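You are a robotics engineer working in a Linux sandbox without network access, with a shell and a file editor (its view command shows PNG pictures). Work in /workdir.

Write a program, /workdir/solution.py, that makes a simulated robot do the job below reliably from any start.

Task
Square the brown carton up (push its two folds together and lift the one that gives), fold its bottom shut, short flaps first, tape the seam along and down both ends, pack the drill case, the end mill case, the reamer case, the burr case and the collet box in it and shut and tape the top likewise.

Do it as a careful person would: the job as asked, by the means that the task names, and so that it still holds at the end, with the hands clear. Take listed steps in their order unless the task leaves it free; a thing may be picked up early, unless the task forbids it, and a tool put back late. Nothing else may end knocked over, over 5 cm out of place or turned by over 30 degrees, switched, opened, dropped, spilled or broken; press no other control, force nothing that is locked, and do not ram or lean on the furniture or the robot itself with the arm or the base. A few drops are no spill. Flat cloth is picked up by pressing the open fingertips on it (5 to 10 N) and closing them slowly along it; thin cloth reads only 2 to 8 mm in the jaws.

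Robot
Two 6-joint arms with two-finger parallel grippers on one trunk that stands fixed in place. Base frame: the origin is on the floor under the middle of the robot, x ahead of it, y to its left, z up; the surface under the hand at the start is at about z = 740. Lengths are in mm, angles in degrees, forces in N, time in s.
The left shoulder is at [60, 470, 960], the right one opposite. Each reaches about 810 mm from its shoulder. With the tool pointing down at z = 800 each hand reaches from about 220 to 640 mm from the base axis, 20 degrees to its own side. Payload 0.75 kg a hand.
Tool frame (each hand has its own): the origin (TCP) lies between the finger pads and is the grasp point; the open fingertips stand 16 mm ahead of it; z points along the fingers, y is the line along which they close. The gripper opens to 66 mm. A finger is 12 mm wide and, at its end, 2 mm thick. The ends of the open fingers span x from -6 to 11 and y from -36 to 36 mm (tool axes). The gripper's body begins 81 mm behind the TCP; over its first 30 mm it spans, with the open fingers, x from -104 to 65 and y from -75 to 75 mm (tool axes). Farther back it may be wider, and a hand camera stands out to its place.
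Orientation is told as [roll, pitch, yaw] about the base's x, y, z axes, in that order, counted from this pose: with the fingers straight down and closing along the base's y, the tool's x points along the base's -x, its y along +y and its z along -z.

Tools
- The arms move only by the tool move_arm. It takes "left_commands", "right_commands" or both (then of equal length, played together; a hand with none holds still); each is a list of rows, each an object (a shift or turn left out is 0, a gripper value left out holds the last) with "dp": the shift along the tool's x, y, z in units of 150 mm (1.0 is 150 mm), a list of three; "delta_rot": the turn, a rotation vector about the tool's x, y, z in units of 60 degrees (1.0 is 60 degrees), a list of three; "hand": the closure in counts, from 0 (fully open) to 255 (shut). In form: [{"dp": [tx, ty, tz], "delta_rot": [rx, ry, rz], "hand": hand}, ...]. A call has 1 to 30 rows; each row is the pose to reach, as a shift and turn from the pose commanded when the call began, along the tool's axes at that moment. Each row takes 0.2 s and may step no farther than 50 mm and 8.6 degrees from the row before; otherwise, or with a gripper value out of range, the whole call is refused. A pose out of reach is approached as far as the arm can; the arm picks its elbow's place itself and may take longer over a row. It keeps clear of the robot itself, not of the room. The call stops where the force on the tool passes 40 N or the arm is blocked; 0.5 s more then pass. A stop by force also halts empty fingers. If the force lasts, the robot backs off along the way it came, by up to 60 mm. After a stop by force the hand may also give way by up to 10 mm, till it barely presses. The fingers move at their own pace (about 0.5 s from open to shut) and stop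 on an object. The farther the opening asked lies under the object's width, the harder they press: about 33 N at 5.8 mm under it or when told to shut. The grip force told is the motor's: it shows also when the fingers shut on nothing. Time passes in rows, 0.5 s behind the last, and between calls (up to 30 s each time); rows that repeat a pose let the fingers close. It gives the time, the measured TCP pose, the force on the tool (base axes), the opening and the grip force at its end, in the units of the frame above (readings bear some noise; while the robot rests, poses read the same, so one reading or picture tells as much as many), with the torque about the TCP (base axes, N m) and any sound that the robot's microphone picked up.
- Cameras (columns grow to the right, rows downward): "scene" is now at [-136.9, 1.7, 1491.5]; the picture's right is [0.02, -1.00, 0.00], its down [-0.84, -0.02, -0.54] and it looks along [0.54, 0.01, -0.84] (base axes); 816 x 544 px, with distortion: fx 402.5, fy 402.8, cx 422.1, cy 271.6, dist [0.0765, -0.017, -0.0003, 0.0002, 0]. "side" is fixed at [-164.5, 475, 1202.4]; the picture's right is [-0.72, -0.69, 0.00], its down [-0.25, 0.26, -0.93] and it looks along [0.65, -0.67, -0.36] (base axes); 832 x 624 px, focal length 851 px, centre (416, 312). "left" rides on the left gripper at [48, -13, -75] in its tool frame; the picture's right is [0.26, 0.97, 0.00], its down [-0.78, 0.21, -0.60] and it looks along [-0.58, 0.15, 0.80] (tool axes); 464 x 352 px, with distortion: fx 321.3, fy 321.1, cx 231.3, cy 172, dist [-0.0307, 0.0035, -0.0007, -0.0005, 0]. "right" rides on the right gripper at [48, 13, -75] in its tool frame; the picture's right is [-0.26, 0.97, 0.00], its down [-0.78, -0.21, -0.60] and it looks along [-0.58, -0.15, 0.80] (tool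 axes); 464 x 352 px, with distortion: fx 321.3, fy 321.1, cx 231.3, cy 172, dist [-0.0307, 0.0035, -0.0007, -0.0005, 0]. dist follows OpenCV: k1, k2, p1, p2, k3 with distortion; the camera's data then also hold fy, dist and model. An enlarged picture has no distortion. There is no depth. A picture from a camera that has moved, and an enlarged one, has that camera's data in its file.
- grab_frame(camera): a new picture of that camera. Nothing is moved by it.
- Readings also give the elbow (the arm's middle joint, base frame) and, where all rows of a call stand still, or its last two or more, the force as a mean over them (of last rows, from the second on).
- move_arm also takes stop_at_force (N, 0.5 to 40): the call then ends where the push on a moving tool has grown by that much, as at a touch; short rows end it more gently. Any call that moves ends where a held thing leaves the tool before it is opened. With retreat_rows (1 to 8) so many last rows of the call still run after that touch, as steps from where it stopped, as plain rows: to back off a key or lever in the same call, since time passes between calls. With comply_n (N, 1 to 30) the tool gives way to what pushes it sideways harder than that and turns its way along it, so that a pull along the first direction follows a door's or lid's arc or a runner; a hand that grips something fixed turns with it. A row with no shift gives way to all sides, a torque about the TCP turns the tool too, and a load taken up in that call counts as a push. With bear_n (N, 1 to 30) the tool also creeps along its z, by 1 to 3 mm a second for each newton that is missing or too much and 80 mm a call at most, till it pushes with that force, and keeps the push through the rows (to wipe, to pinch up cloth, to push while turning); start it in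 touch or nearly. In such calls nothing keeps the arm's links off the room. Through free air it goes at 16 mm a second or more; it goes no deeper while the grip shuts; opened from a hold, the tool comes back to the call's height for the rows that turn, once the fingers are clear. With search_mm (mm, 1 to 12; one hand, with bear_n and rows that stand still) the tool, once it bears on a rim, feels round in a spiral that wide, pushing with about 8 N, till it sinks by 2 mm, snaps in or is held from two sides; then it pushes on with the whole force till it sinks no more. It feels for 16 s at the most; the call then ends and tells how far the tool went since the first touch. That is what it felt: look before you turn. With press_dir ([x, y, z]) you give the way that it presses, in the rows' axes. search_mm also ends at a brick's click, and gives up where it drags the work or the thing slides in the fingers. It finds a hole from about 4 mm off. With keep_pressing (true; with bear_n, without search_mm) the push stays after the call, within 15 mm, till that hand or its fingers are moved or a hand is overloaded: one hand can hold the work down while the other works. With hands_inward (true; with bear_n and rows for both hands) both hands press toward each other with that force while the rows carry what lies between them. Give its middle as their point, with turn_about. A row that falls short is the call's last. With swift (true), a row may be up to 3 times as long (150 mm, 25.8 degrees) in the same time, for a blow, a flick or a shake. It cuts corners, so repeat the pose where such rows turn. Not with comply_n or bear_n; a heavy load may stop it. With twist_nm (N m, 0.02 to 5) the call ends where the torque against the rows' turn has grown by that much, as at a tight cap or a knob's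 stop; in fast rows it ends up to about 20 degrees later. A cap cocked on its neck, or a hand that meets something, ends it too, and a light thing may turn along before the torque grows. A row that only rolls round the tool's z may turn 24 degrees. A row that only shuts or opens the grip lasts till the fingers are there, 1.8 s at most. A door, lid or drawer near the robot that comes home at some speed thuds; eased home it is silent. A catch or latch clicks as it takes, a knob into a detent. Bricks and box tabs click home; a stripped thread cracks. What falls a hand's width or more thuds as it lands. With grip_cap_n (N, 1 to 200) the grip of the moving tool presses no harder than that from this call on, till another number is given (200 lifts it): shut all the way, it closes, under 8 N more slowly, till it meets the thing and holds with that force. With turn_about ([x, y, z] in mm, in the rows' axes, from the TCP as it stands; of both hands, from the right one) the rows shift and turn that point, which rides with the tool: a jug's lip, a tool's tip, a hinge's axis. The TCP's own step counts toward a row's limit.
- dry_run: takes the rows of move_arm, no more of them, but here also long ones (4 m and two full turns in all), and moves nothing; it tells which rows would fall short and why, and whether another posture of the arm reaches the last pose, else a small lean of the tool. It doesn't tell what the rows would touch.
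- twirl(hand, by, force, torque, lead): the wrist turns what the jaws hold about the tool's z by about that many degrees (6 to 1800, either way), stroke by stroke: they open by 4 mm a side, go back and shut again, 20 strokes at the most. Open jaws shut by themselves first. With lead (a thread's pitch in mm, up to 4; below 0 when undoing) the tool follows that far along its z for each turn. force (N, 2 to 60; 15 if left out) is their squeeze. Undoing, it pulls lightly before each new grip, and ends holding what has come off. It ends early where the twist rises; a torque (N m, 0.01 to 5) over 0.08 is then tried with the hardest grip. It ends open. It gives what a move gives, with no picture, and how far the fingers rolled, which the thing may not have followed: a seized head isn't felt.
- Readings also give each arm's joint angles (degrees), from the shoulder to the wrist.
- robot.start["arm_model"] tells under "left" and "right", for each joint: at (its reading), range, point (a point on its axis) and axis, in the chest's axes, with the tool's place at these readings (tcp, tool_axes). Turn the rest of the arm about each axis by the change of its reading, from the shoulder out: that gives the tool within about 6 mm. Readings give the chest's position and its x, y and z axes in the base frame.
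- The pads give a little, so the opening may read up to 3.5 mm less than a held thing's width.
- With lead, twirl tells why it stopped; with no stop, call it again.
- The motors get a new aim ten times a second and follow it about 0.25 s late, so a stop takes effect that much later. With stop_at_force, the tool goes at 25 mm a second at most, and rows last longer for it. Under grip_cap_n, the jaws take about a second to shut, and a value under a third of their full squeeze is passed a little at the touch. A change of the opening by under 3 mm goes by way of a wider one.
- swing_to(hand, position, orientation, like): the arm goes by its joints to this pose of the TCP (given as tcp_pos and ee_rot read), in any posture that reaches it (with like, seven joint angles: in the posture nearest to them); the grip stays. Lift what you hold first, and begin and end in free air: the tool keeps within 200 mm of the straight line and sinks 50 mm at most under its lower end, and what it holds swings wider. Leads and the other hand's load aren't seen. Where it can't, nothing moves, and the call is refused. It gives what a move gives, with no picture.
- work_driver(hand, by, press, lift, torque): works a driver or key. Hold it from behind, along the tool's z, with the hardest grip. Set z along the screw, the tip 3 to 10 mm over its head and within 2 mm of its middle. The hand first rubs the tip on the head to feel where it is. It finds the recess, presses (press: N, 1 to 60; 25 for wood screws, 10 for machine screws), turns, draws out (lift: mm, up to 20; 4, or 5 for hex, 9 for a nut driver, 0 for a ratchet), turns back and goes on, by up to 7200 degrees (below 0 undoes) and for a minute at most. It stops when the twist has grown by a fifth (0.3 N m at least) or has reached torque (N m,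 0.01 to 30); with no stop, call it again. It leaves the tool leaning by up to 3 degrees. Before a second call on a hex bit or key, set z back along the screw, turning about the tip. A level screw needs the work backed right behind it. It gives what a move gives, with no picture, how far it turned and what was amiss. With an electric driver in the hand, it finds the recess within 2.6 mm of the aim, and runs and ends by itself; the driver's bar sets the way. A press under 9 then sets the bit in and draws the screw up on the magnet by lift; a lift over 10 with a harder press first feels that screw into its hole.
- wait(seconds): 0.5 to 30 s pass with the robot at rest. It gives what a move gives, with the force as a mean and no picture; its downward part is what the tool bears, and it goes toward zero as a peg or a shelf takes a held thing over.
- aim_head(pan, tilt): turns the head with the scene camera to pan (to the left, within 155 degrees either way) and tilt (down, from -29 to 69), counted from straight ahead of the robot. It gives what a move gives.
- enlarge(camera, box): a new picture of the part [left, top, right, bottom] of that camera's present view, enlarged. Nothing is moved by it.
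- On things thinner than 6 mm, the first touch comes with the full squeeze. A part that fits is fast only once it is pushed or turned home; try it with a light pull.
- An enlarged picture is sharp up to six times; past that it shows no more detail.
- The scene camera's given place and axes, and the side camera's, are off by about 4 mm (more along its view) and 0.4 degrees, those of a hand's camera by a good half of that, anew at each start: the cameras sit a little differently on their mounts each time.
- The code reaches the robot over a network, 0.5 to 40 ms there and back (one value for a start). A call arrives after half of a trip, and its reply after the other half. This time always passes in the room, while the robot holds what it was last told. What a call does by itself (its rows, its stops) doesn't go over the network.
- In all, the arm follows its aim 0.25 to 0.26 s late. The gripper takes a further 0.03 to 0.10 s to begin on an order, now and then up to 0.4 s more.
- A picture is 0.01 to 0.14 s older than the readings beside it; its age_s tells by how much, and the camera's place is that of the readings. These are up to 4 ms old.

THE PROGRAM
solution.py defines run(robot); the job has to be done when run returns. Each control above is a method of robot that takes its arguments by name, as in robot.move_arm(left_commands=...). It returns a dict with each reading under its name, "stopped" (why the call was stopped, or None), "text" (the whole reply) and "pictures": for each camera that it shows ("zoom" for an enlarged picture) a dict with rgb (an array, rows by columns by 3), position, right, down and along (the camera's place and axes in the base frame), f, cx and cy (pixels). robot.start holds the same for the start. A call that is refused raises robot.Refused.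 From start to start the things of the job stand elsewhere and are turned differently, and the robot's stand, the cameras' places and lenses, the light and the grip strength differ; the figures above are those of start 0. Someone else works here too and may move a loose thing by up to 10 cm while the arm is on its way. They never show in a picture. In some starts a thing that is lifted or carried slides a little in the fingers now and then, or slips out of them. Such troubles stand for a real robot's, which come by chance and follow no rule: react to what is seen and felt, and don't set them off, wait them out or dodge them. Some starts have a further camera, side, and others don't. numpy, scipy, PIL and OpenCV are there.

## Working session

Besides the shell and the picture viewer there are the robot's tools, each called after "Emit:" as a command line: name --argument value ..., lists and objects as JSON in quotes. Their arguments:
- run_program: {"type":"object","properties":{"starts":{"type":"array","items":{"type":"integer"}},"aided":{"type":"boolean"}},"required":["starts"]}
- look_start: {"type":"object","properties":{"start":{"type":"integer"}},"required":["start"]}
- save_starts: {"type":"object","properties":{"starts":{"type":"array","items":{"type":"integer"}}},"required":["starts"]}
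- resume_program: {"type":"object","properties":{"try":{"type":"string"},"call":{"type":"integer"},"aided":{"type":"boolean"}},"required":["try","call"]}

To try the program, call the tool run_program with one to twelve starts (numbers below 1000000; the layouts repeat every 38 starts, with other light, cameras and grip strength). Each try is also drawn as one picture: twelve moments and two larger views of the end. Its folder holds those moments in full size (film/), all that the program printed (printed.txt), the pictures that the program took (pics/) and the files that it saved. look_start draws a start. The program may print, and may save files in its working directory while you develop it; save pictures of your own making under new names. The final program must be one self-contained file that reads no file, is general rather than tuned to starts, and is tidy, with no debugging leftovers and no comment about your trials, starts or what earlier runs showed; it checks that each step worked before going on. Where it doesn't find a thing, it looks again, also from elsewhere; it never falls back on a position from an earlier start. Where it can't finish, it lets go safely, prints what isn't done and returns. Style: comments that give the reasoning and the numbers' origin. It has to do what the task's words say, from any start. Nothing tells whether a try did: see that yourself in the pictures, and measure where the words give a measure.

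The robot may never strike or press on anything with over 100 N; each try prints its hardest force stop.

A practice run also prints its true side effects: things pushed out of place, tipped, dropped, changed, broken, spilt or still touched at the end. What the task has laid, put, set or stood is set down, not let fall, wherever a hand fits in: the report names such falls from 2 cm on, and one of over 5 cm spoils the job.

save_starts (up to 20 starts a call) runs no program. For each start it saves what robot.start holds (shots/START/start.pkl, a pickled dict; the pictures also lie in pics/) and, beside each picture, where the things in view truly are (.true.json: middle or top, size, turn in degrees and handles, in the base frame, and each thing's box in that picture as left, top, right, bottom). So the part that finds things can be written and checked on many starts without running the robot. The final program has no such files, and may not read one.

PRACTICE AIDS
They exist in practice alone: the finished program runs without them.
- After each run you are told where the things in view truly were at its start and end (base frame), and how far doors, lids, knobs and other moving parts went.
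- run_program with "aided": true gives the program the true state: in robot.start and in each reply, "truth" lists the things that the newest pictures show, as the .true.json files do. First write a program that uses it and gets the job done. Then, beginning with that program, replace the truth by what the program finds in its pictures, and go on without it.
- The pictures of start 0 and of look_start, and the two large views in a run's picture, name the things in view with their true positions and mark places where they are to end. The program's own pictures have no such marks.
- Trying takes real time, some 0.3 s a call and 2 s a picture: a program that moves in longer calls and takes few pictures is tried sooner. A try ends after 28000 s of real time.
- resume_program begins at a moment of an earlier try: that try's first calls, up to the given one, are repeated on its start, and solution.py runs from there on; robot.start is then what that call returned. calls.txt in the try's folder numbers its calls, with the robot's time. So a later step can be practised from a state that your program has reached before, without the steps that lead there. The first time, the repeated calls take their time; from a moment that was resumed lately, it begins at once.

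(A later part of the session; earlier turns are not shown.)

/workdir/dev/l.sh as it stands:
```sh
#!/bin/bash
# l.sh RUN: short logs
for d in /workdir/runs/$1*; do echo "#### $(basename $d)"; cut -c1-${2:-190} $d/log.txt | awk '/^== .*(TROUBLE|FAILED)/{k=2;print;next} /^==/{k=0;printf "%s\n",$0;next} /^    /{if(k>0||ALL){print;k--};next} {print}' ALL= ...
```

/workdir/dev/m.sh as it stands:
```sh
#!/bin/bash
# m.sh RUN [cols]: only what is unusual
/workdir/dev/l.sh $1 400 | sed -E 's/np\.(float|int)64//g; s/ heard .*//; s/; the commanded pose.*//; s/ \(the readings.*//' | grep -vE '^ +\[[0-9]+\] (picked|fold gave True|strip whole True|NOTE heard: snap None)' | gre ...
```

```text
truly, at the start (base frame, mm): brown carton middle [514.0, -201.0, 742.0], turned -99.0 degrees; drill case middle [285.0, -77.0, 751.0], turned 100.0 degrees; brown carton inside top [472.0, -194.0, 818.0], turned -99.0 degrees; end mill case middle [375.0, 50.0, 752.0], turned -85.0 degrees; reamer case middle [413.0, -42.0, 753.0], turned -5.0 degrees; burr case middle [476.0, 41.0, 750.0], turned -136.0 degrees; collet box middle [578.0, 6.0, 764.0], turned -96.0 degrees; brown carton back bottom flap middle [404.0, -335.0, 751.0], turned to 0.0 degrees (shut 90.0, open 0.0); brown carton right bottom flap middle [404.0, -361.0, 744.0], turned to -0.0 degrees (shut 90.0, open 0.0); brown carton back wall middle [490.0, -349.0, 751.0], turned to 178.0 degrees (shut 90.0, open 0.0); brown carton back top flap middle [575.0, -363.0, 751.0], turned to 0.0 degrees (shut 90.0, open 0.0); brown carton front bottom flap middle [428.0, -187.0, 742.0], turned to 0.0 degrees (shut 90.0, open 0.0); blue tape gun middle [436.0, -629.0, 769.0], turned 28.0 degrees; brown carton left bottom flap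 middle [436.0, -163.0, 748.0], turned to 0.0 degrees (shut 90.0, open 0.0); brown carton left wall middle [518.0, -176.0, 748.0], turned to 2.0 degrees (shut 90.0, open 0.0); brown carton front top flap middle [599.0, -215.0, 742.0], turned to 0.0 degrees (shut 90.0, open 0.0)
truly, at the end (base frame, mm): brown carton middle [450.0, -40.0, 790.0], turned -40.0 degrees; drill case middle [448.0, -130.0, 758.0], turned 49.0 degrees; brown carton inside top [402.0, -99.0, 748.0], turned -40.0 degrees; end mill case middle [362.0, -59.0, 759.0], turned -129.0 degrees; reamer case middle [401.0, -99.0, 756.0], turned -128.0 degrees; burr case middle [385.0, -115.0, 779.0], turned -131.0 degrees; collet box middle [430.0, -66.0, 793.0], turned 51.0 degrees; blue tape gun middle [433.0, -623.0, 769.0], turned 27.0 degrees; brown carton back top flap middle [379.0, -130.0, 838.0], turned to 90.1 degrees (shut 90.0, open 0.0); brown carton right top flap middle [451.0, -141.0, 834.0], turned to 90.0 degrees (shut 90.0, open 0.0); brown carton back wall middle [354.0, -160.0, 790.0], turned to 90.9 degrees (shut 90.0, open 0.0); brown carton right wall middle [481.0, -165.0, 790.0], turned to 89.1 degrees (shut 90.0, open 0.0)
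truly, parts that move: brown carton back bottom flap turns from 90 (shut) to 0 (open) degrees: 0 at the start, -1.5 to 90.6 on the way, 90 at the end; brown carton right bottom flap turns from 90 (shut) to 0 (open) degrees: -0 at the start, -0 to 162 on the way, 89.7 at the end; brown carton back wall turns from 90 (shut) to 0 (open) degrees: 178 at the start, 82.2 to 178 on the way, 90.9 at the end; brown carton back top flap turns from 90 (shut) to 0 (open) degrees: 0 at the start, -123 to 90.3 on the way, 90.1 at the end; brown carton front bottom flap turns from 90 (shut) to 0 (open) degrees: 0 at the start, -0.3 to 90.5 on the way, 90 at the end; brown carton left bottom flap turns from 90 (shut) to 0 (open) degrees: 0 at the start, 0 to 161.4 on the way, 89.7 at the end; brown carton left wall turns from 90 (shut) to 0 (open) degrees: 2 at the start, 2 to 97.8 on the way, 89.1 at the end; brown carton front top flap turns from 90 (shut) to 0 (open) degrees: 0 at the start, -126.6 to 90.3 on the way, 90.3 at the end

start 161: the program ran to its end; ended at 1003 s after 569 calls; force stops 0; side effects: none; picture: runs/114_start161/film.png
truly, at the start (base frame, mm): brown carton middle [379.0, -353.0, 742.0], turned -15.0 degrees; drill case middle [381.0, -153.0, 751.0], turned 15.0 degrees; brown carton inside top [369.0, -394.0, 818.0], turned -15.0 degrees; end mill case middle [363.0, -45.0, 752.0], turned -16.0 degrees; reamer case middle [576.0, -154.0, 753.0], turned -114.0 degrees; burr case middle [456.0, 132.0, 750.0], turned 120.0 degrees; collet box middle [478.0, 7.0, 764.0], turned -91.0 degrees; brown carton left wall middle [355.0, -346.0, 748.0], turned to 2.0 degrees (shut 90.0, open 0.0); brown carton left bottom flap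 middle [334.0, -426.0, 748.0], turned to 0.0 degrees (shut 90.0, open 0.0); brown carton front bottom flap middle [357.0, -436.0, 742.0], turned to 0.0 degrees (shut 90.0, open 0.0); brown carton left top flap middle [376.0, -267.0, 748.0], turned to 0.0 degrees (shut 90.0, open 0.0); brown carton front top flap middle [401.0, -269.0, 742.0], turned to 0.0 degrees (shut 90.0, open 0.0); brown carton back wall middle [524.0, -391.0, 751.0], turned to 178.0 degrees (shut 90.0, open 0.0); brown carton back bottom flap middle [502.0, -474.0, 751.0], turned to 0.0 degrees (shut 90.0, open 0.0); brown carton back top flap middle [546.0, -308.0, 751.0], turned to 0.0 degrees (shut 90.0, open 0.0); brown carton right bottom flap middle [528.0, -477.0, 744.0], turned to -0.0 degrees (shut 90.0, open 0.0)
truly, at the end (base frame, mm): brown carton middle [430.0, 3.0, 790.0], turned -90.0 degrees; drill case middle [366.0, -57.0, 758.0], turned -178.0 degrees; brown carton inside top [353.0, 3.0, 748.0], turned -90.0 degrees; end mill case middle [362.0, 55.0, 759.0], turned 4.0 degrees; reamer case middle [556.0, 73.0, 753.0], turned -89.0 degrees; burr case middle [437.0, 182.0, 750.0], turned 116.0 degrees; collet box middle [589.0, 194.0, 764.0], turned -91.0 degrees; brown carton left top flap middle [352.0, 102.0, 872.0], turned to 0.0 degrees (shut 90.0, open 0.0); brown carton left wall middle [352.0, 102.0, 790.0], turned to 87.7 degrees (shut 90.0, open 0.0); blue tape gun middle [426.0, -716.0, 769.0], turned 9.0 degrees
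truly, parts that move: brown carton left wall turns from 90 (shut) to 0 (open) degrees: 2 at the start, 2 to 97.8 on the way, 87.7 at the end; brown carton left bottom flap turns from 90 (shut) to 0 (open) degrees: 0 at the start, 0 to 161.2 on the way, 89.9 at the end; brown carton front bottom flap turns from 90 (shut) to 0 (open) degrees: 0 at the start, -0.2 to 90.5 on the way, 90.2 at the end; brown carton left top flap turns from 90 (shut) to 0 (open) degrees: 0 at the start, 0 to 0 on the way, 0 at the end; brown carton front top flap turns from 90 (shut) to 0 (open) degrees: 0 at the start, -122.3 to 1.7 on the way, -69.4 at the end; brown carton back wall turns from 90 (shut) to 0 (open) degrees: 178 at the start, 82.2 to 178 on the way, 92.3 at the end; brown carton back bottom flap turns from 90 (shut) to 0 (open) degrees: 0 at the start, -1.5 to 90.4 on the way, 90.1 at the end; brown carton back top flap turns from 90 (shut) to 0 (open) degrees: 0 at the start, -126.3 to 4 on the way, -72.2 at the end

start 162: the program ran to its end; ended at 1266 s after 645 calls; force stops 0; side effects: none; picture: runs/114_start162/film.png
truly, at the start (base frame, mm): brown carton middle [471.0, -113.0, 742.0], turned -91.0 degrees; drill case middle [468.0, 66.0, 751.0], turned -168.0 degrees; brown carton inside top [429.0, -112.0, 818.0], turned -91.0 degrees; end mill case middle [513.0, 278.0, 752.0], turned 56.0 degrees; reamer case middle [606.0, 50.0, 753.0], turned 117.0 degrees; burr case middle [622.0, 170.0, 750.0], turned -32.0 degrees; collet box middle [467.0, 159.0, 764.0], turned 161.0 degrees; brown carton left bottom flap middle [389.0, -86.0, 748.0], turned to 0.0 degrees (shut 90.0, open 0.0); brown carton front bottom flap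 middle [384.0, -111.0, 742.0], turned to 0.0 degrees (shut 90.0, open 0.0); brown carton left wall middle [471.0, -88.0, 748.0], turned to 2.0 degrees (shut 90.0, open 0.0); brown carton back bottom flap middle [381.0, -261.0, 751.0], turned to 0.0 degrees (shut 90.0, open 0.0); brown carton right bottom flap middle [384.0, -286.0, 744.0], turned to -0.0 degrees (shut 90.0, open 0.0); brown carton back wall middle [467.0, -263.0, 751.0], turned to 178.0 degrees (shut 90.0, open 0.0); brown carton right wall middle [467.0, -289.0, 744.0], turned to 2.0 degrees (shut 90.0, open 0.0); brown carton left top flap middle [554.0, -90.0, 748.0], turned to 0.0 degrees (shut 90.0, open 0.0); brown carton front top flap middle [557.0, -115.0, 742.0], turned to 0.0 degrees (shut 90.0, open 0.0)
truly, at the end (base frame, mm): brown carton middle [458.0, -39.0, 790.0], turned -40.0 degrees; drill case middle [456.0, -122.0, 758.0], turned 50.0 degrees; brown carton inside top [409.0, -98.0, 748.0], turned -40.0 degrees; end mill case middle [372.0, -56.0, 759.0], turned -129.0 degrees; reamer case middle [408.0, -95.0, 756.0], turned -128.0 degrees; burr case middle [395.0, -111.0, 779.0], turned 50.0 degrees; collet box middle [440.0, -59.0, 793.0], turned 53.0 degrees; blue tape gun middle [475.0, -530.0, 769.0], turned -7.0 degrees; brown carton back top flap middle [384.0, -128.0, 838.0], turned to 90.0 degrees (shut 90.0, open 0.0); brown carton right top flap middle [458.0, -139.0, 834.0], turned to 90.0 degrees (shut 90.0, open 0.0); brown carton back wall middle [360.0, -157.0, 790.0], turned to 90.1 degrees (shut 90.0, open 0.0); brown carton right wall middle [487.0, -163.0, 790.0], turned to 89.9 degrees (shut 90.0, open 0.0)
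truly, parts that move: brown carton left bottom flap turns from 90 (shut) to 0 (open) degrees: 0 at the start, 0 to 162.5 on the way, 89.7 at the end; brown carton front bottom flap turns from 90 (shut) to 0 (open) degrees: 0 at the start, -0.2 to 90.6 on the way, 90 at the end; brown carton left wall turns from 90 (shut) to 0 (open) degrees: 2 at the start, 2 to 98.1 on the way, 89.9 at the end; brown carton back bottom flap turns from 90 (shut) to 0 (open) degrees: 0 at the start, -1.5 to 90.6 on the way, 90 at the end; brown carton right bottom flap turns from 90 (shut) to 0 (open) degrees: -0 at the start, -0 to 164.2 on the way, 89.7 at the end; brown carton back wall turns from 90 (shut) to 0 (open) degrees: 178 at the start, 81.9 to 178 on the way, 90.1 at the end; brown carton right wall turns from 90 (shut) to 0 (open) degrees: 2 at the start, 2 to 98.1 on the way, 89.9 at the end; brown carton left top flap turns from 90 (shut) to 0 (open) degrees: 0 at the start, 0 to 145.2 on the way, 90 at the end
```

```bash
cd /workdir; mkdir -p bak/114 && cp src/*.py bak/114/; cd dev; ./m.sh 114 170 | grep -v "^\[" | head -200
```

```text
#### 114_start151
== [133] 1 make room t=276 cpu=24
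  [216] NOTE  stopped in row 1 (left hand): the held thing left the tool
  [224] fold_short_flaps [336.0, -160.0, 864.0] -42.0 90 bbf=-1.4 fbf=-0.1 ftf=0.2 rbf=102.2 rw=87.4 m20
  [249] fold_long_flaps [348.0, -165.0, 864.0] -35.0 90 bbf=90.4 bw=91.4 fbf=90.5 ftf=-0.4 lbf=94 ltf=0 lw=88.6 rbf=93.1 rw=88.6 m20
  [262] grip [-58.1 -17.5  -4.2] 51
== [318] 4 fold and tape its bottom t=661 cpu=50
  at pack:1974 > f:101 > pick:1867 > check_held:1875
Trying to pack the collet box: the collet box is not squarely in the jaws (0.1 mm).
== [458] TROUBLE t=907 cpu=73
    [425.0, 2.0, 790.0] -87.0 90 bbf=90.1 btf=-72.9 bw=91.5 fbf=90.3 ftf=-68 lbf=90 ltf=0 lw=88.5 rbf=90
    true [348.5  -3.  790.1] yaw -87.6 up [-0.  0.  1.] th 88.5 | seen [349.1  -2.8  91.8   1.9 838.   -1.    1.  -71.1 -70. ]
  at pack:1969 > improve:1940 > f:101 > pick:1863
Trying to pack the collet box: the fingers came down on something, not beside the collet box.
== [473] TROUBLE t=935 cpu=78
    [425.0, 2.0, 790.0] -87.0 90 bbf=90.1 btf=-72.8 bw=91.5 fbf=90.3 ftf=-67.9 lbf=90 ltf=16.3 lw=88.5 rbf=90
    true [348.5  -3.  790.1] yaw -87.6 up [-0.  0.  1.] th 88.5 | seen [348.2  -1.   91.5   1.7 838.    0.3  -1.  -70.3 -68.9]
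  [520] centred; off 0.8 [393.0, 0.0, 794.0] 0
  [558] fold_short_flaps [449.0, -45.0, 790.0] -40.0 90 btf=-72.7 bw=91.6 rtf=89.9 m18
  [587] fold_long_flaps [451.0, -40.0, 790.0] -39.0 90 bbf=90 btf=90.3 bw=91.6 fbf=90 ftf=90.3 lbf=89.7 ltf=90 lw=88.4 rtf=90 m18
  [600] grip [-57.1 -17.5  -1.9] 51
  [604] NOTE heard: rip, snap, rip None
  [640] NOTE heard: rip, snap, rip None
== [661] 12 fold and tape its top t=1345 cpu=106
#### 114_start152
  at clear_table:1955 > improve:1940 > f:101 > pick:1867 > check_held:1875
Trying to make room: the end mill case is not squarely in the jaws (0.0 mm).
== [84] TROUBLE t=178 cpu=15
    [445.0, -277.0, 742.0] -82.0 0 bbf=0 btf=0 bw=178 fbf=0 ftf=0 lbf=0 ltf=0 lw=2 rbf=-0
    true [ 455.8 -351.3  746.3] yaw -82.0 up [1.  0.1 0. ] th 2.0 | seen [ 455.6 -349.5  -80.6]
== [151] 1 make room t=311 cpu=31
  [225] NOTE  stopped in row 2 (left hand): the held thing left the tool
  [233] fold_short_flaps [338.0, -161.0, 864.0] -43.0 90 bbf=-1.4 fbf=-0 ftf=-0.2 rbf=104.2 rw=87.3 m20
  [257] fold_long_flaps [348.0, -166.0, 864.0] -36.0 90 bbf=90.4 bw=91.9 fbf=90.4 ftf=-0.4 lbf=92.9 ltf=0 lw=88.1 rbf=93.1 rw=88.1 m19
  [271] grip [-59.1 -17.5  -0.3] 56
== [332] 4 fold and tape its bottom t=671 cpu=55
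  [486] centred; off 1.0 [391.0, -1.0, 793.0] 0
  [524] fold_short_flaps [454.0, -47.0, 790.0] -41.0 90 btf=-71.2 bw=92 rtf=89.9 rw=88 m18
  [553] fold_long_flaps [455.0, -45.0, 790.0] -41.0 90 bbf=90 btf=90.3 bw=92 fbf=90 ftf=90.3 lbf=89.7 ltf=90 lw=88 rtf=90 m18
  [567] grip [-60.9 -17.5  -3.5] 54
  [571] NOTE heard: rip, snap, rip None
  [610] NOTE heard: rip, snap, rip None
== [631] 12 fold and tape its top t=1271 cpu=99
#### 114_start153
  at clear_table:1955 > improve:1940 > f:101 > pick:1867 > check_held:1875
Trying to make room: the end mill case is not squarely in the jaws (0.3 mm).
== [67] TROUBLE t=147 cpu=12
    [460.0, -188.0, 742.0] -76.0 0 bbf=0 bw=178 fbf=0 ftf=0 lbf=0 ltf=0 lw=2 rbf=-0
    true [ 478.7 -260.5  746.3] yaw -75.4 up [1.  0.3 0. ] th 2.0 | seen [ 477.1 -265.7  -75. ]
== [168] 1 make room t=341 cpu=35
  at seal:2358 > set_straight:2442
Trying to fold and tape its bottom: the carton does not stand square in its place.
== [235] TROUBLE t=491 cpu=46
    [356.0, -47.0, 742.0] -47.0 0 bbf=0 bw=128.6 rbf=0
    true [387.5 -81.  802.5] yaw -46.5 up [0.7 0.7 0. ] th 51.400000000000006 | seen [327.7 -85.3 131.8   3.2 912.  -77.5  14.3 -30.8  -2.4]
  at seal:2358 > set_straight:2442
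Trying to fold and tape its bottom: the carton does not stand square in its place.
== [254] TROUBLE t=529 cpu=52
    [352.0, -29.0, 742.0] -50.0 0 bbf=0 bw=128 rbf=0.1
    true [381.9 -64.5 803. ] yaw -49.8 up [0.8 0.6 0. ] th 52.0 | seen [325.4 -69.8 129.1   2.  912.  -73.2  13.3 -33.8   1. ]
  at seal:2358 > set_straight:2442
Trying to fold and tape its bottom: the carton does not stand square in its place.
== [273] TROUBLE t=566 cpu=59
    [349.0, -15.0, 742.0] -53.0 0 bbf=0 bw=128.9 rbf=0.1
    true [377.3 -52.3 802. ] yaw -52.7 up [0.8 0.6 0. ] th 51.099999999999994 | seen [322.4 -60.9 127.    0.1 912.  -73.1  13.1 -34.8   3. ]
  at seal:2358 > set_straight:2442
Trying to fold and tape its bottom: the carton does not stand square in its place.
== [292] TROUBLE t=604 cpu=65
    [348.0, -13.0, 742.0] -53.0 0 bbf=0 bw=128.9 rbf=0.1
    true [376.  -50.3 802. ] yaw -53.0 up [0.8 0.6 0. ] th 51.099999999999994 | seen [324.4 -58.6 126.    2.9 912.  -73.6  14.7 -37.3   5.3]
== [293] FAILED t=604 cpu=65
    [348.0, -13.0, 742.0] -53.0 0 bbf=0 bw=128.9 rbf=0.1
    true [376.  -50.3 802. ] yaw -53.0 up [0.8 0.6 0. ] th 51.099999999999994 | seen [324.4 -58.6 126.    2.9 912.  -73.6  14.7 -37.3   5.3]
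#### 114_start154
== [94] 1 make room t=192 cpu=16
  [135] fold gave False 6.5
  [146] fold gave False 8
  [192] NOTE  stopped in row 2 (left hand): the held thing left the tool
  [200] fold_short_flaps [341.0, -167.0, 864.0] -40.0 90 bbf=-0.8 fbf=1.5 ftf=1 lbf=105.6 rbf=106.2 rw=87.3 m21
  [228] fold_long_flaps [357.0, -165.0, 864.0] -34.0 90 bbf=90.8 bw=90.6 fbf=90.9 ftf=-1.8 lbf=100.2 ltf=0.2 lw=89.4 rbf=99.3 rw=89.4 m3
  [241] grip [-48.2 -17.5  -3.5] 50
  at seal:2368 > check_tape:2347 > begin:490
Trying to fold and tape its bottom: the right hand cannot work at [ 545. -214.  972.].
== [302] TROUBLE t=591 cpu=36
    [355.0, -160.0, 864.0] -34.0 90 bbf=90.8 bw=90.6 lbf=97.9 lw=89.4
    true [398.  -96.6 864. ] yaw -33.6 up [ 0. -0. -1.] th 89.4 | seen [402.1 -95.2 147.   -0.8 912.   90.   90.   90.   90. ]
  [343] fold_long_flaps [340.0, -167.0, 864.0] -42.0 90 bbf=90.7 btf=1.4 bw=90.6 fbf=90.7 lbf=97.5 ltf=0.2 lw=89.4 rbf=96.9 rw=89.4 m21
  [356] grip [-55.  -17.5  -1.8] 46
== [417] 4 fold and tape its bottom t=800 cpu=50
  [571] centred; off 0.3 [406.0, -3.0, 794.0] 0
  [608] fold_short_flaps [450.0, -52.0, 790.0] -40.0 90 btf=-74 bw=90.7 rtf=90 rw=89.3 m18
  [637] fold_long_flaps [452.0, -48.0, 790.0] -39.0 90 bbf=90 btf=90.3 bw=90.7 fbf=90 ftf=90.3 lbf=89.7 ltf=90.2 lw=89.3 rtf=90.2 m18
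  [650] grip [-55.5 -17.5  -2.8] 46
  [654] NOTE heard: rip, snap, rip None
  [693] NOTE heard: rip, snap, rip None
== [713] 12 fold and tape its top t=1389 cpu=94
#### 114_start155
== [96] 1 make room t=208 cpu=16
  [172] NOTE  stopped in row 1 (left hand): the held thing left the tool
  [180] fold_short_flaps [331.0, -164.0, 864.0] -42.0 90 fbf=-0.3 ftf=0.3 lbf=106.3 rbf=106.3 rtf=0 rw=87.3 m21
  [205] fold_long_flaps [343.0, -165.0, 864.0] -35.0 90 bbf=90.5 bw=91.4 fbf=90.5 ftf=-1.1 lbf=94.9 ltf=0 lw=88.6 rbf=94.9 rw=88.6 m19
  [219] grip [-52.9 -17.5  -5. ] 52
== [280] 4 fold and tape its bottom t=574 cpu=40
  [436] centred; off -1.1 [394.0, -6.0, 794.0] 0
  [473] fold_short_flaps [447.0, -47.0, 790.0] -41.0 90 btf=-71.1 bw=91.5 rtf=90 rw=88.5 m18
  [502] fold_long_flaps [449.0, -42.0, 790.0] -40.0 90 bbf=90 btf=90.3 bw=91.5 fbf=90 ftf=90.3 lbf=89.7 ltf=90 lw=88.5 rtf=90 m18
  [516] grip [-58.3 -17.5  -1.9] 55
  [520] NOTE heard: rip, snap, rip None
  [559] NOTE heard: rip, snap, rip None
== [580] 12 fold and tape its top t=1176 cpu=86
#### 114_start156
== [150] 1 make room t=318 cpu=29
  [211] NOTE  stopped in row 2 (left hand): the held thing left the tool
  [219] fold_short_flaps [331.0, -158.0, 864.0] -44.0 90 bbf=-1.4 fbf=-0.1 rbf=106.8 rw=87.3 m12
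  [244] fold_long_flaps [341.0, -164.0, 864.0] -38.0 90 bbf=90.6 bw=90.9 fbf=90.5 ftf=-0.1 lbf=94.3 ltf=0 lw=89.1 rbf=94.9 rw=89.1 m21
  [257] grip [-54.6 -17.5  -4.3] 54
== [318] 4 fold and tape its bottom t=645 cpu=49
  [393] NOTE  stopped in row 8 (left hand): the force on the tool passed its limit at 43 N
  at pack:1974 > f:101 > pick:1860 > move:381 > follow:378
Trying to pack the end mill case: stopped in row 8 (left hand): the force on the tool passed its limit at 43 N
== [394] TROUBLE t=794 cpu=60
    [431.0, -1.0, 790.0] -89.0 90 bbf=90.3 btf=-68.9 bw=90.9 fbf=90.3 ftf=-71.8 lbf=91.1 ltf=0 lw=89.1 rbf=90
    true [354.5  -3.6 790.1] yaw -89.1 up [0. 0. 1.] th 89.1 | seen [355.2  -1.9  91.3   0.5 838.    1.1   0.2 -70.3 -72.1]
  [490] centred; off 1.8 [397.0, -6.0, 794.0] 0
  [529] fold_short_flaps [448.0, -47.0, 790.0] -40.0 90 btf=-68.8 bw=90.9 rtf=90 rw=89.1 m18
  [558] fold_long_flaps [449.0, -44.0, 790.0] -39.0 90 bbf=90 btf=90.3 bw=91 fbf=90 ftf=90.3 lbf=89.7 ltf=90 lw=89 rtf=90 m18
  [571] grip [-54.7 -17.5  -4.6] 54
  [575] NOTE heard: rip, snap, rip None
  [614] NOTE heard: rip, snap, rip None
== [635] 12 fold and tape its top t=1279 cpu=97
#### 114_start157
  at clear_table:1955 > improve:1940 > f:101 > pick:1867 > check_held:1875
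Trying to make room: the collet box is not squarely in the jaws (0.0 mm).
== [66] TROUBLE t=145 cpu=12
    [385.0, -185.0, 742.0] -90.0 0 btf=0 bw=178 lbf=0 ltf=0 lw=2 rtf=-0 rw=2
    true [ 384.9 -260.   746.2] yaw -90.1 up [ 1. -0. -0.] th 2.0 | seen [ 374.6 -263.3  -89.3]
  [137] NOTE heard: thud stopped in row 26 (left hand): the held thing left the tool
  at clear_table:1955 > improve:1942 > carry:1881 > glide:436 > send:354
Trying to make room: stopped in row 26 (left hand): the held thing left the tool
== [138] TROUBLE t=286 cpu=31
    [385.0, -185.0, 742.0] -90.0 0 bw=178 fbf=0 ftf=0 lbf=0 ltf=0 lw=2 rtf=-0 rw=2
    true [ 384.8 -260.   746.2] yaw -90.1 up [ 1. -0. -0.] th 2.0 | seen [ 374.6 -263.3  -89.3]
  [151] ABOVE reamer case None
== [174] 1 make room t=356 cpu=43
  [235] NOTE  stopped in row 2 (right hand): the held thing left the tool
  [243] fold_short_flaps [349.0, -165.0, 864.0] -39.0 90 fbf=-0.6 ftf=0.3 lbf=103.8 rbf=104.1 rw=87.3 m21
  [267] fold_long_flaps [361.0, -167.0, 864.0] -31.0 90 bbf=90.6 bw=90.4 fbf=90.6 ftf=-0.2 lbf=95.5 ltf=0 lw=89.6 rbf=95.2 rw=89.6 m6
  [281] grip [-58.7 -17.5   0.5] 56
  at seal:2368 > check_tape:2347 > begin:490
Trying to fold and tape its bottom: the right hand cannot work at [ 538. -209.  972.].
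== [334] TROUBLE t=671 cpu=65
    [361.0, -158.0, 864.0] -31.0 90 bbf=90.6 bw=90.4 lbf=94.6 lw=89.6
    true [401.3 -92.1 864. ] yaw -30.8 up [ 0. -0. -1.] th 89.6 | seen [391.7 -94.9 149.   -1.8 912.   90.   90.   90.   90. ]
  [373] fold_long_flaps [348.0, -160.0, 864.0] -41.0 90 bbf=90.6 btf=2 bw=90.4 fbf=90.5 lbf=94.1 ltf=0 lw=89.6 rbf=95 rw=89.6 m21
  [387] grip [-60.4 -17.5  -1.9] 51
== [447] 4 fold and tape its bottom t=879 cpu=80
  [606] centred; off -0.7 [408.0, 0.0, 794.0] 0
  [643] fold_short_flaps [457.0, -44.0, 790.0] -39.0 90 btf=-74.6 bw=90.6 rtf=90 rw=89.4 m18
  [674] fold_long_flaps [460.0, -38.0, 790.0] -38.0 90 bbf=90 btf=90.3 bw=90.6 fbf=90 ftf=90.3 lbf=89.7 ltf=90 lw=89.4 rtf=90 m18
  [688] grip [-60.6 -17.5  -1.5] 50
  [692] NOTE heard: rip, snap, rip None
  [731] NOTE heard: snap, rip None
== [752] 12 fold and tape its top t=1486 cpu=121
#### 114_start158
== [132] 1 make room t=272 cpu=23
  [195] NOTE  stopped in row 2 (left hand): the held thing left the tool
  [203] fold_short_flaps [333.0, -160.0, 864.0] -44.0 90 bbf=-1.4 fbf=-0.1 ftf=0.2 rbf=105.1 rtf=-0 rw=87.3 m13
  [227] fold_long_flaps [347.0, -165.0, 864.0] -35.0 90 bbf=90.4 bw=91.7 fbf=90.4 ftf=-0.3 lbf=93.9 ltf=0 lw=88.3 rbf=93.8 rw=88.3 m19
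  [241] grip [-58.  -17.5  -2.5] 55
== [299] 4 fold and tape its bottom t=608 cpu=43
  [453] centred; off -0.8 [389.0, -6.0, 794.0] 0
  [491] fold_short_flaps [450.0, -44.0, 790.0] -41.0 90 btf=-69.5 bw=91.9 rtf=89.9 rw=88.1 m18
  [520] fold_long_flaps [451.0, -42.0, 790.0] -41.0 90 bbf=90 btf=89.9 bw=91.9 fbf=90 ftf=90.3 lbf=89.7 ltf=90 lw=88.1 rtf=90 m18
  [534] grip [-57.1 -17.5  -2.7] 54
  [538] NOTE heard: rip, snap, rip None
  [576] NOTE heard: rip, snap, rip None
== [597] 12 fold and tape its top t=1203 cpu=88
#### 114_start159
== [95] 1 make room t=197 cpu=16
  [179] fold_short_flaps [341.0, -162.0, 864.0] -42.0 90 bbf=-1.4 fbf=-0.1 ftf=0 rbf=104.3 rw=87.3 m21
  [200] fold_long_flaps [351.0, -170.0, 864.0] -35.0 90 bbf=90.4 bw=92.4 fbf=90.4 ftf=0.2 lbf=92.6 ltf=0 lw=87.6 rbf=92.7 rw=87.6 m16
  [213] grip [-56.8 -17.5  -2.7] 55
== [273] 4 fold and tape its bottom t=553 cpu=39
  [436] centred; off -0.4 [410.0, -4.0, 793.0] 0
  [473] fold_short_flaps [455.0, -49.0, 790.0] -42.0 90 btf=-70.1 bw=92.5 rtf=90 rw=87.5 m17
  [502] fold_long_flaps [456.0, -46.0, 790.0] -42.0 90 bbf=90 btf=90.3 bw=92.5 fbf=90 ftf=90.3 lbf=89.7 ltf=90 lw=87.5 rtf=90 m18
  [515] grip [-57.4 -17.5  -3.4] 55
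  [519] NOTE heard: rip, snap, rip None
  [557] NOTE heard: rip, snap, rip None
== [578] 12 fold and tape its top t=1152 cpu=85
#### 114_start160
  at clear_table:1955 > improve:1940 > f:101 > pick:1867 > check_held:1875
Trying to make room: the burr case is not squarely in the jaws (0.0 mm).
== [85] TROUBLE t=180 cpu=17
    [514.0, -201.0, 742.0] -99.0 0 bbf=0 bw=178 fbf=0 ftf=0 lbf=0 ltf=0 lw=2 rbf=-0
    true [ 501.8 -275.2  746.3] yaw -99.2 up [ 1.  -0.2  0. ] th 2.0 | seen [ 500.6 -276.2  -98. ]
== [173] 1 make room t=359 cpu=35
  [235] NOTE  stopped in row 1 (left hand): the held thing left the tool
  [243] fold_short_flaps [338.0, -159.0, 864.0] -42.0 90 bbf=-1.4 fbf=-0.3 ftf=0.3 rbf=103.4 rw=87.4 m21
  [267] fold_long_flaps [355.0, -165.0, 864.0] -33.0 90 bbf=90.5 bw=90.6 fbf=90.5 ftf=0.5 lbf=94 ltf=0 lw=89.3 rbf=94 rw=89.3 m7
```

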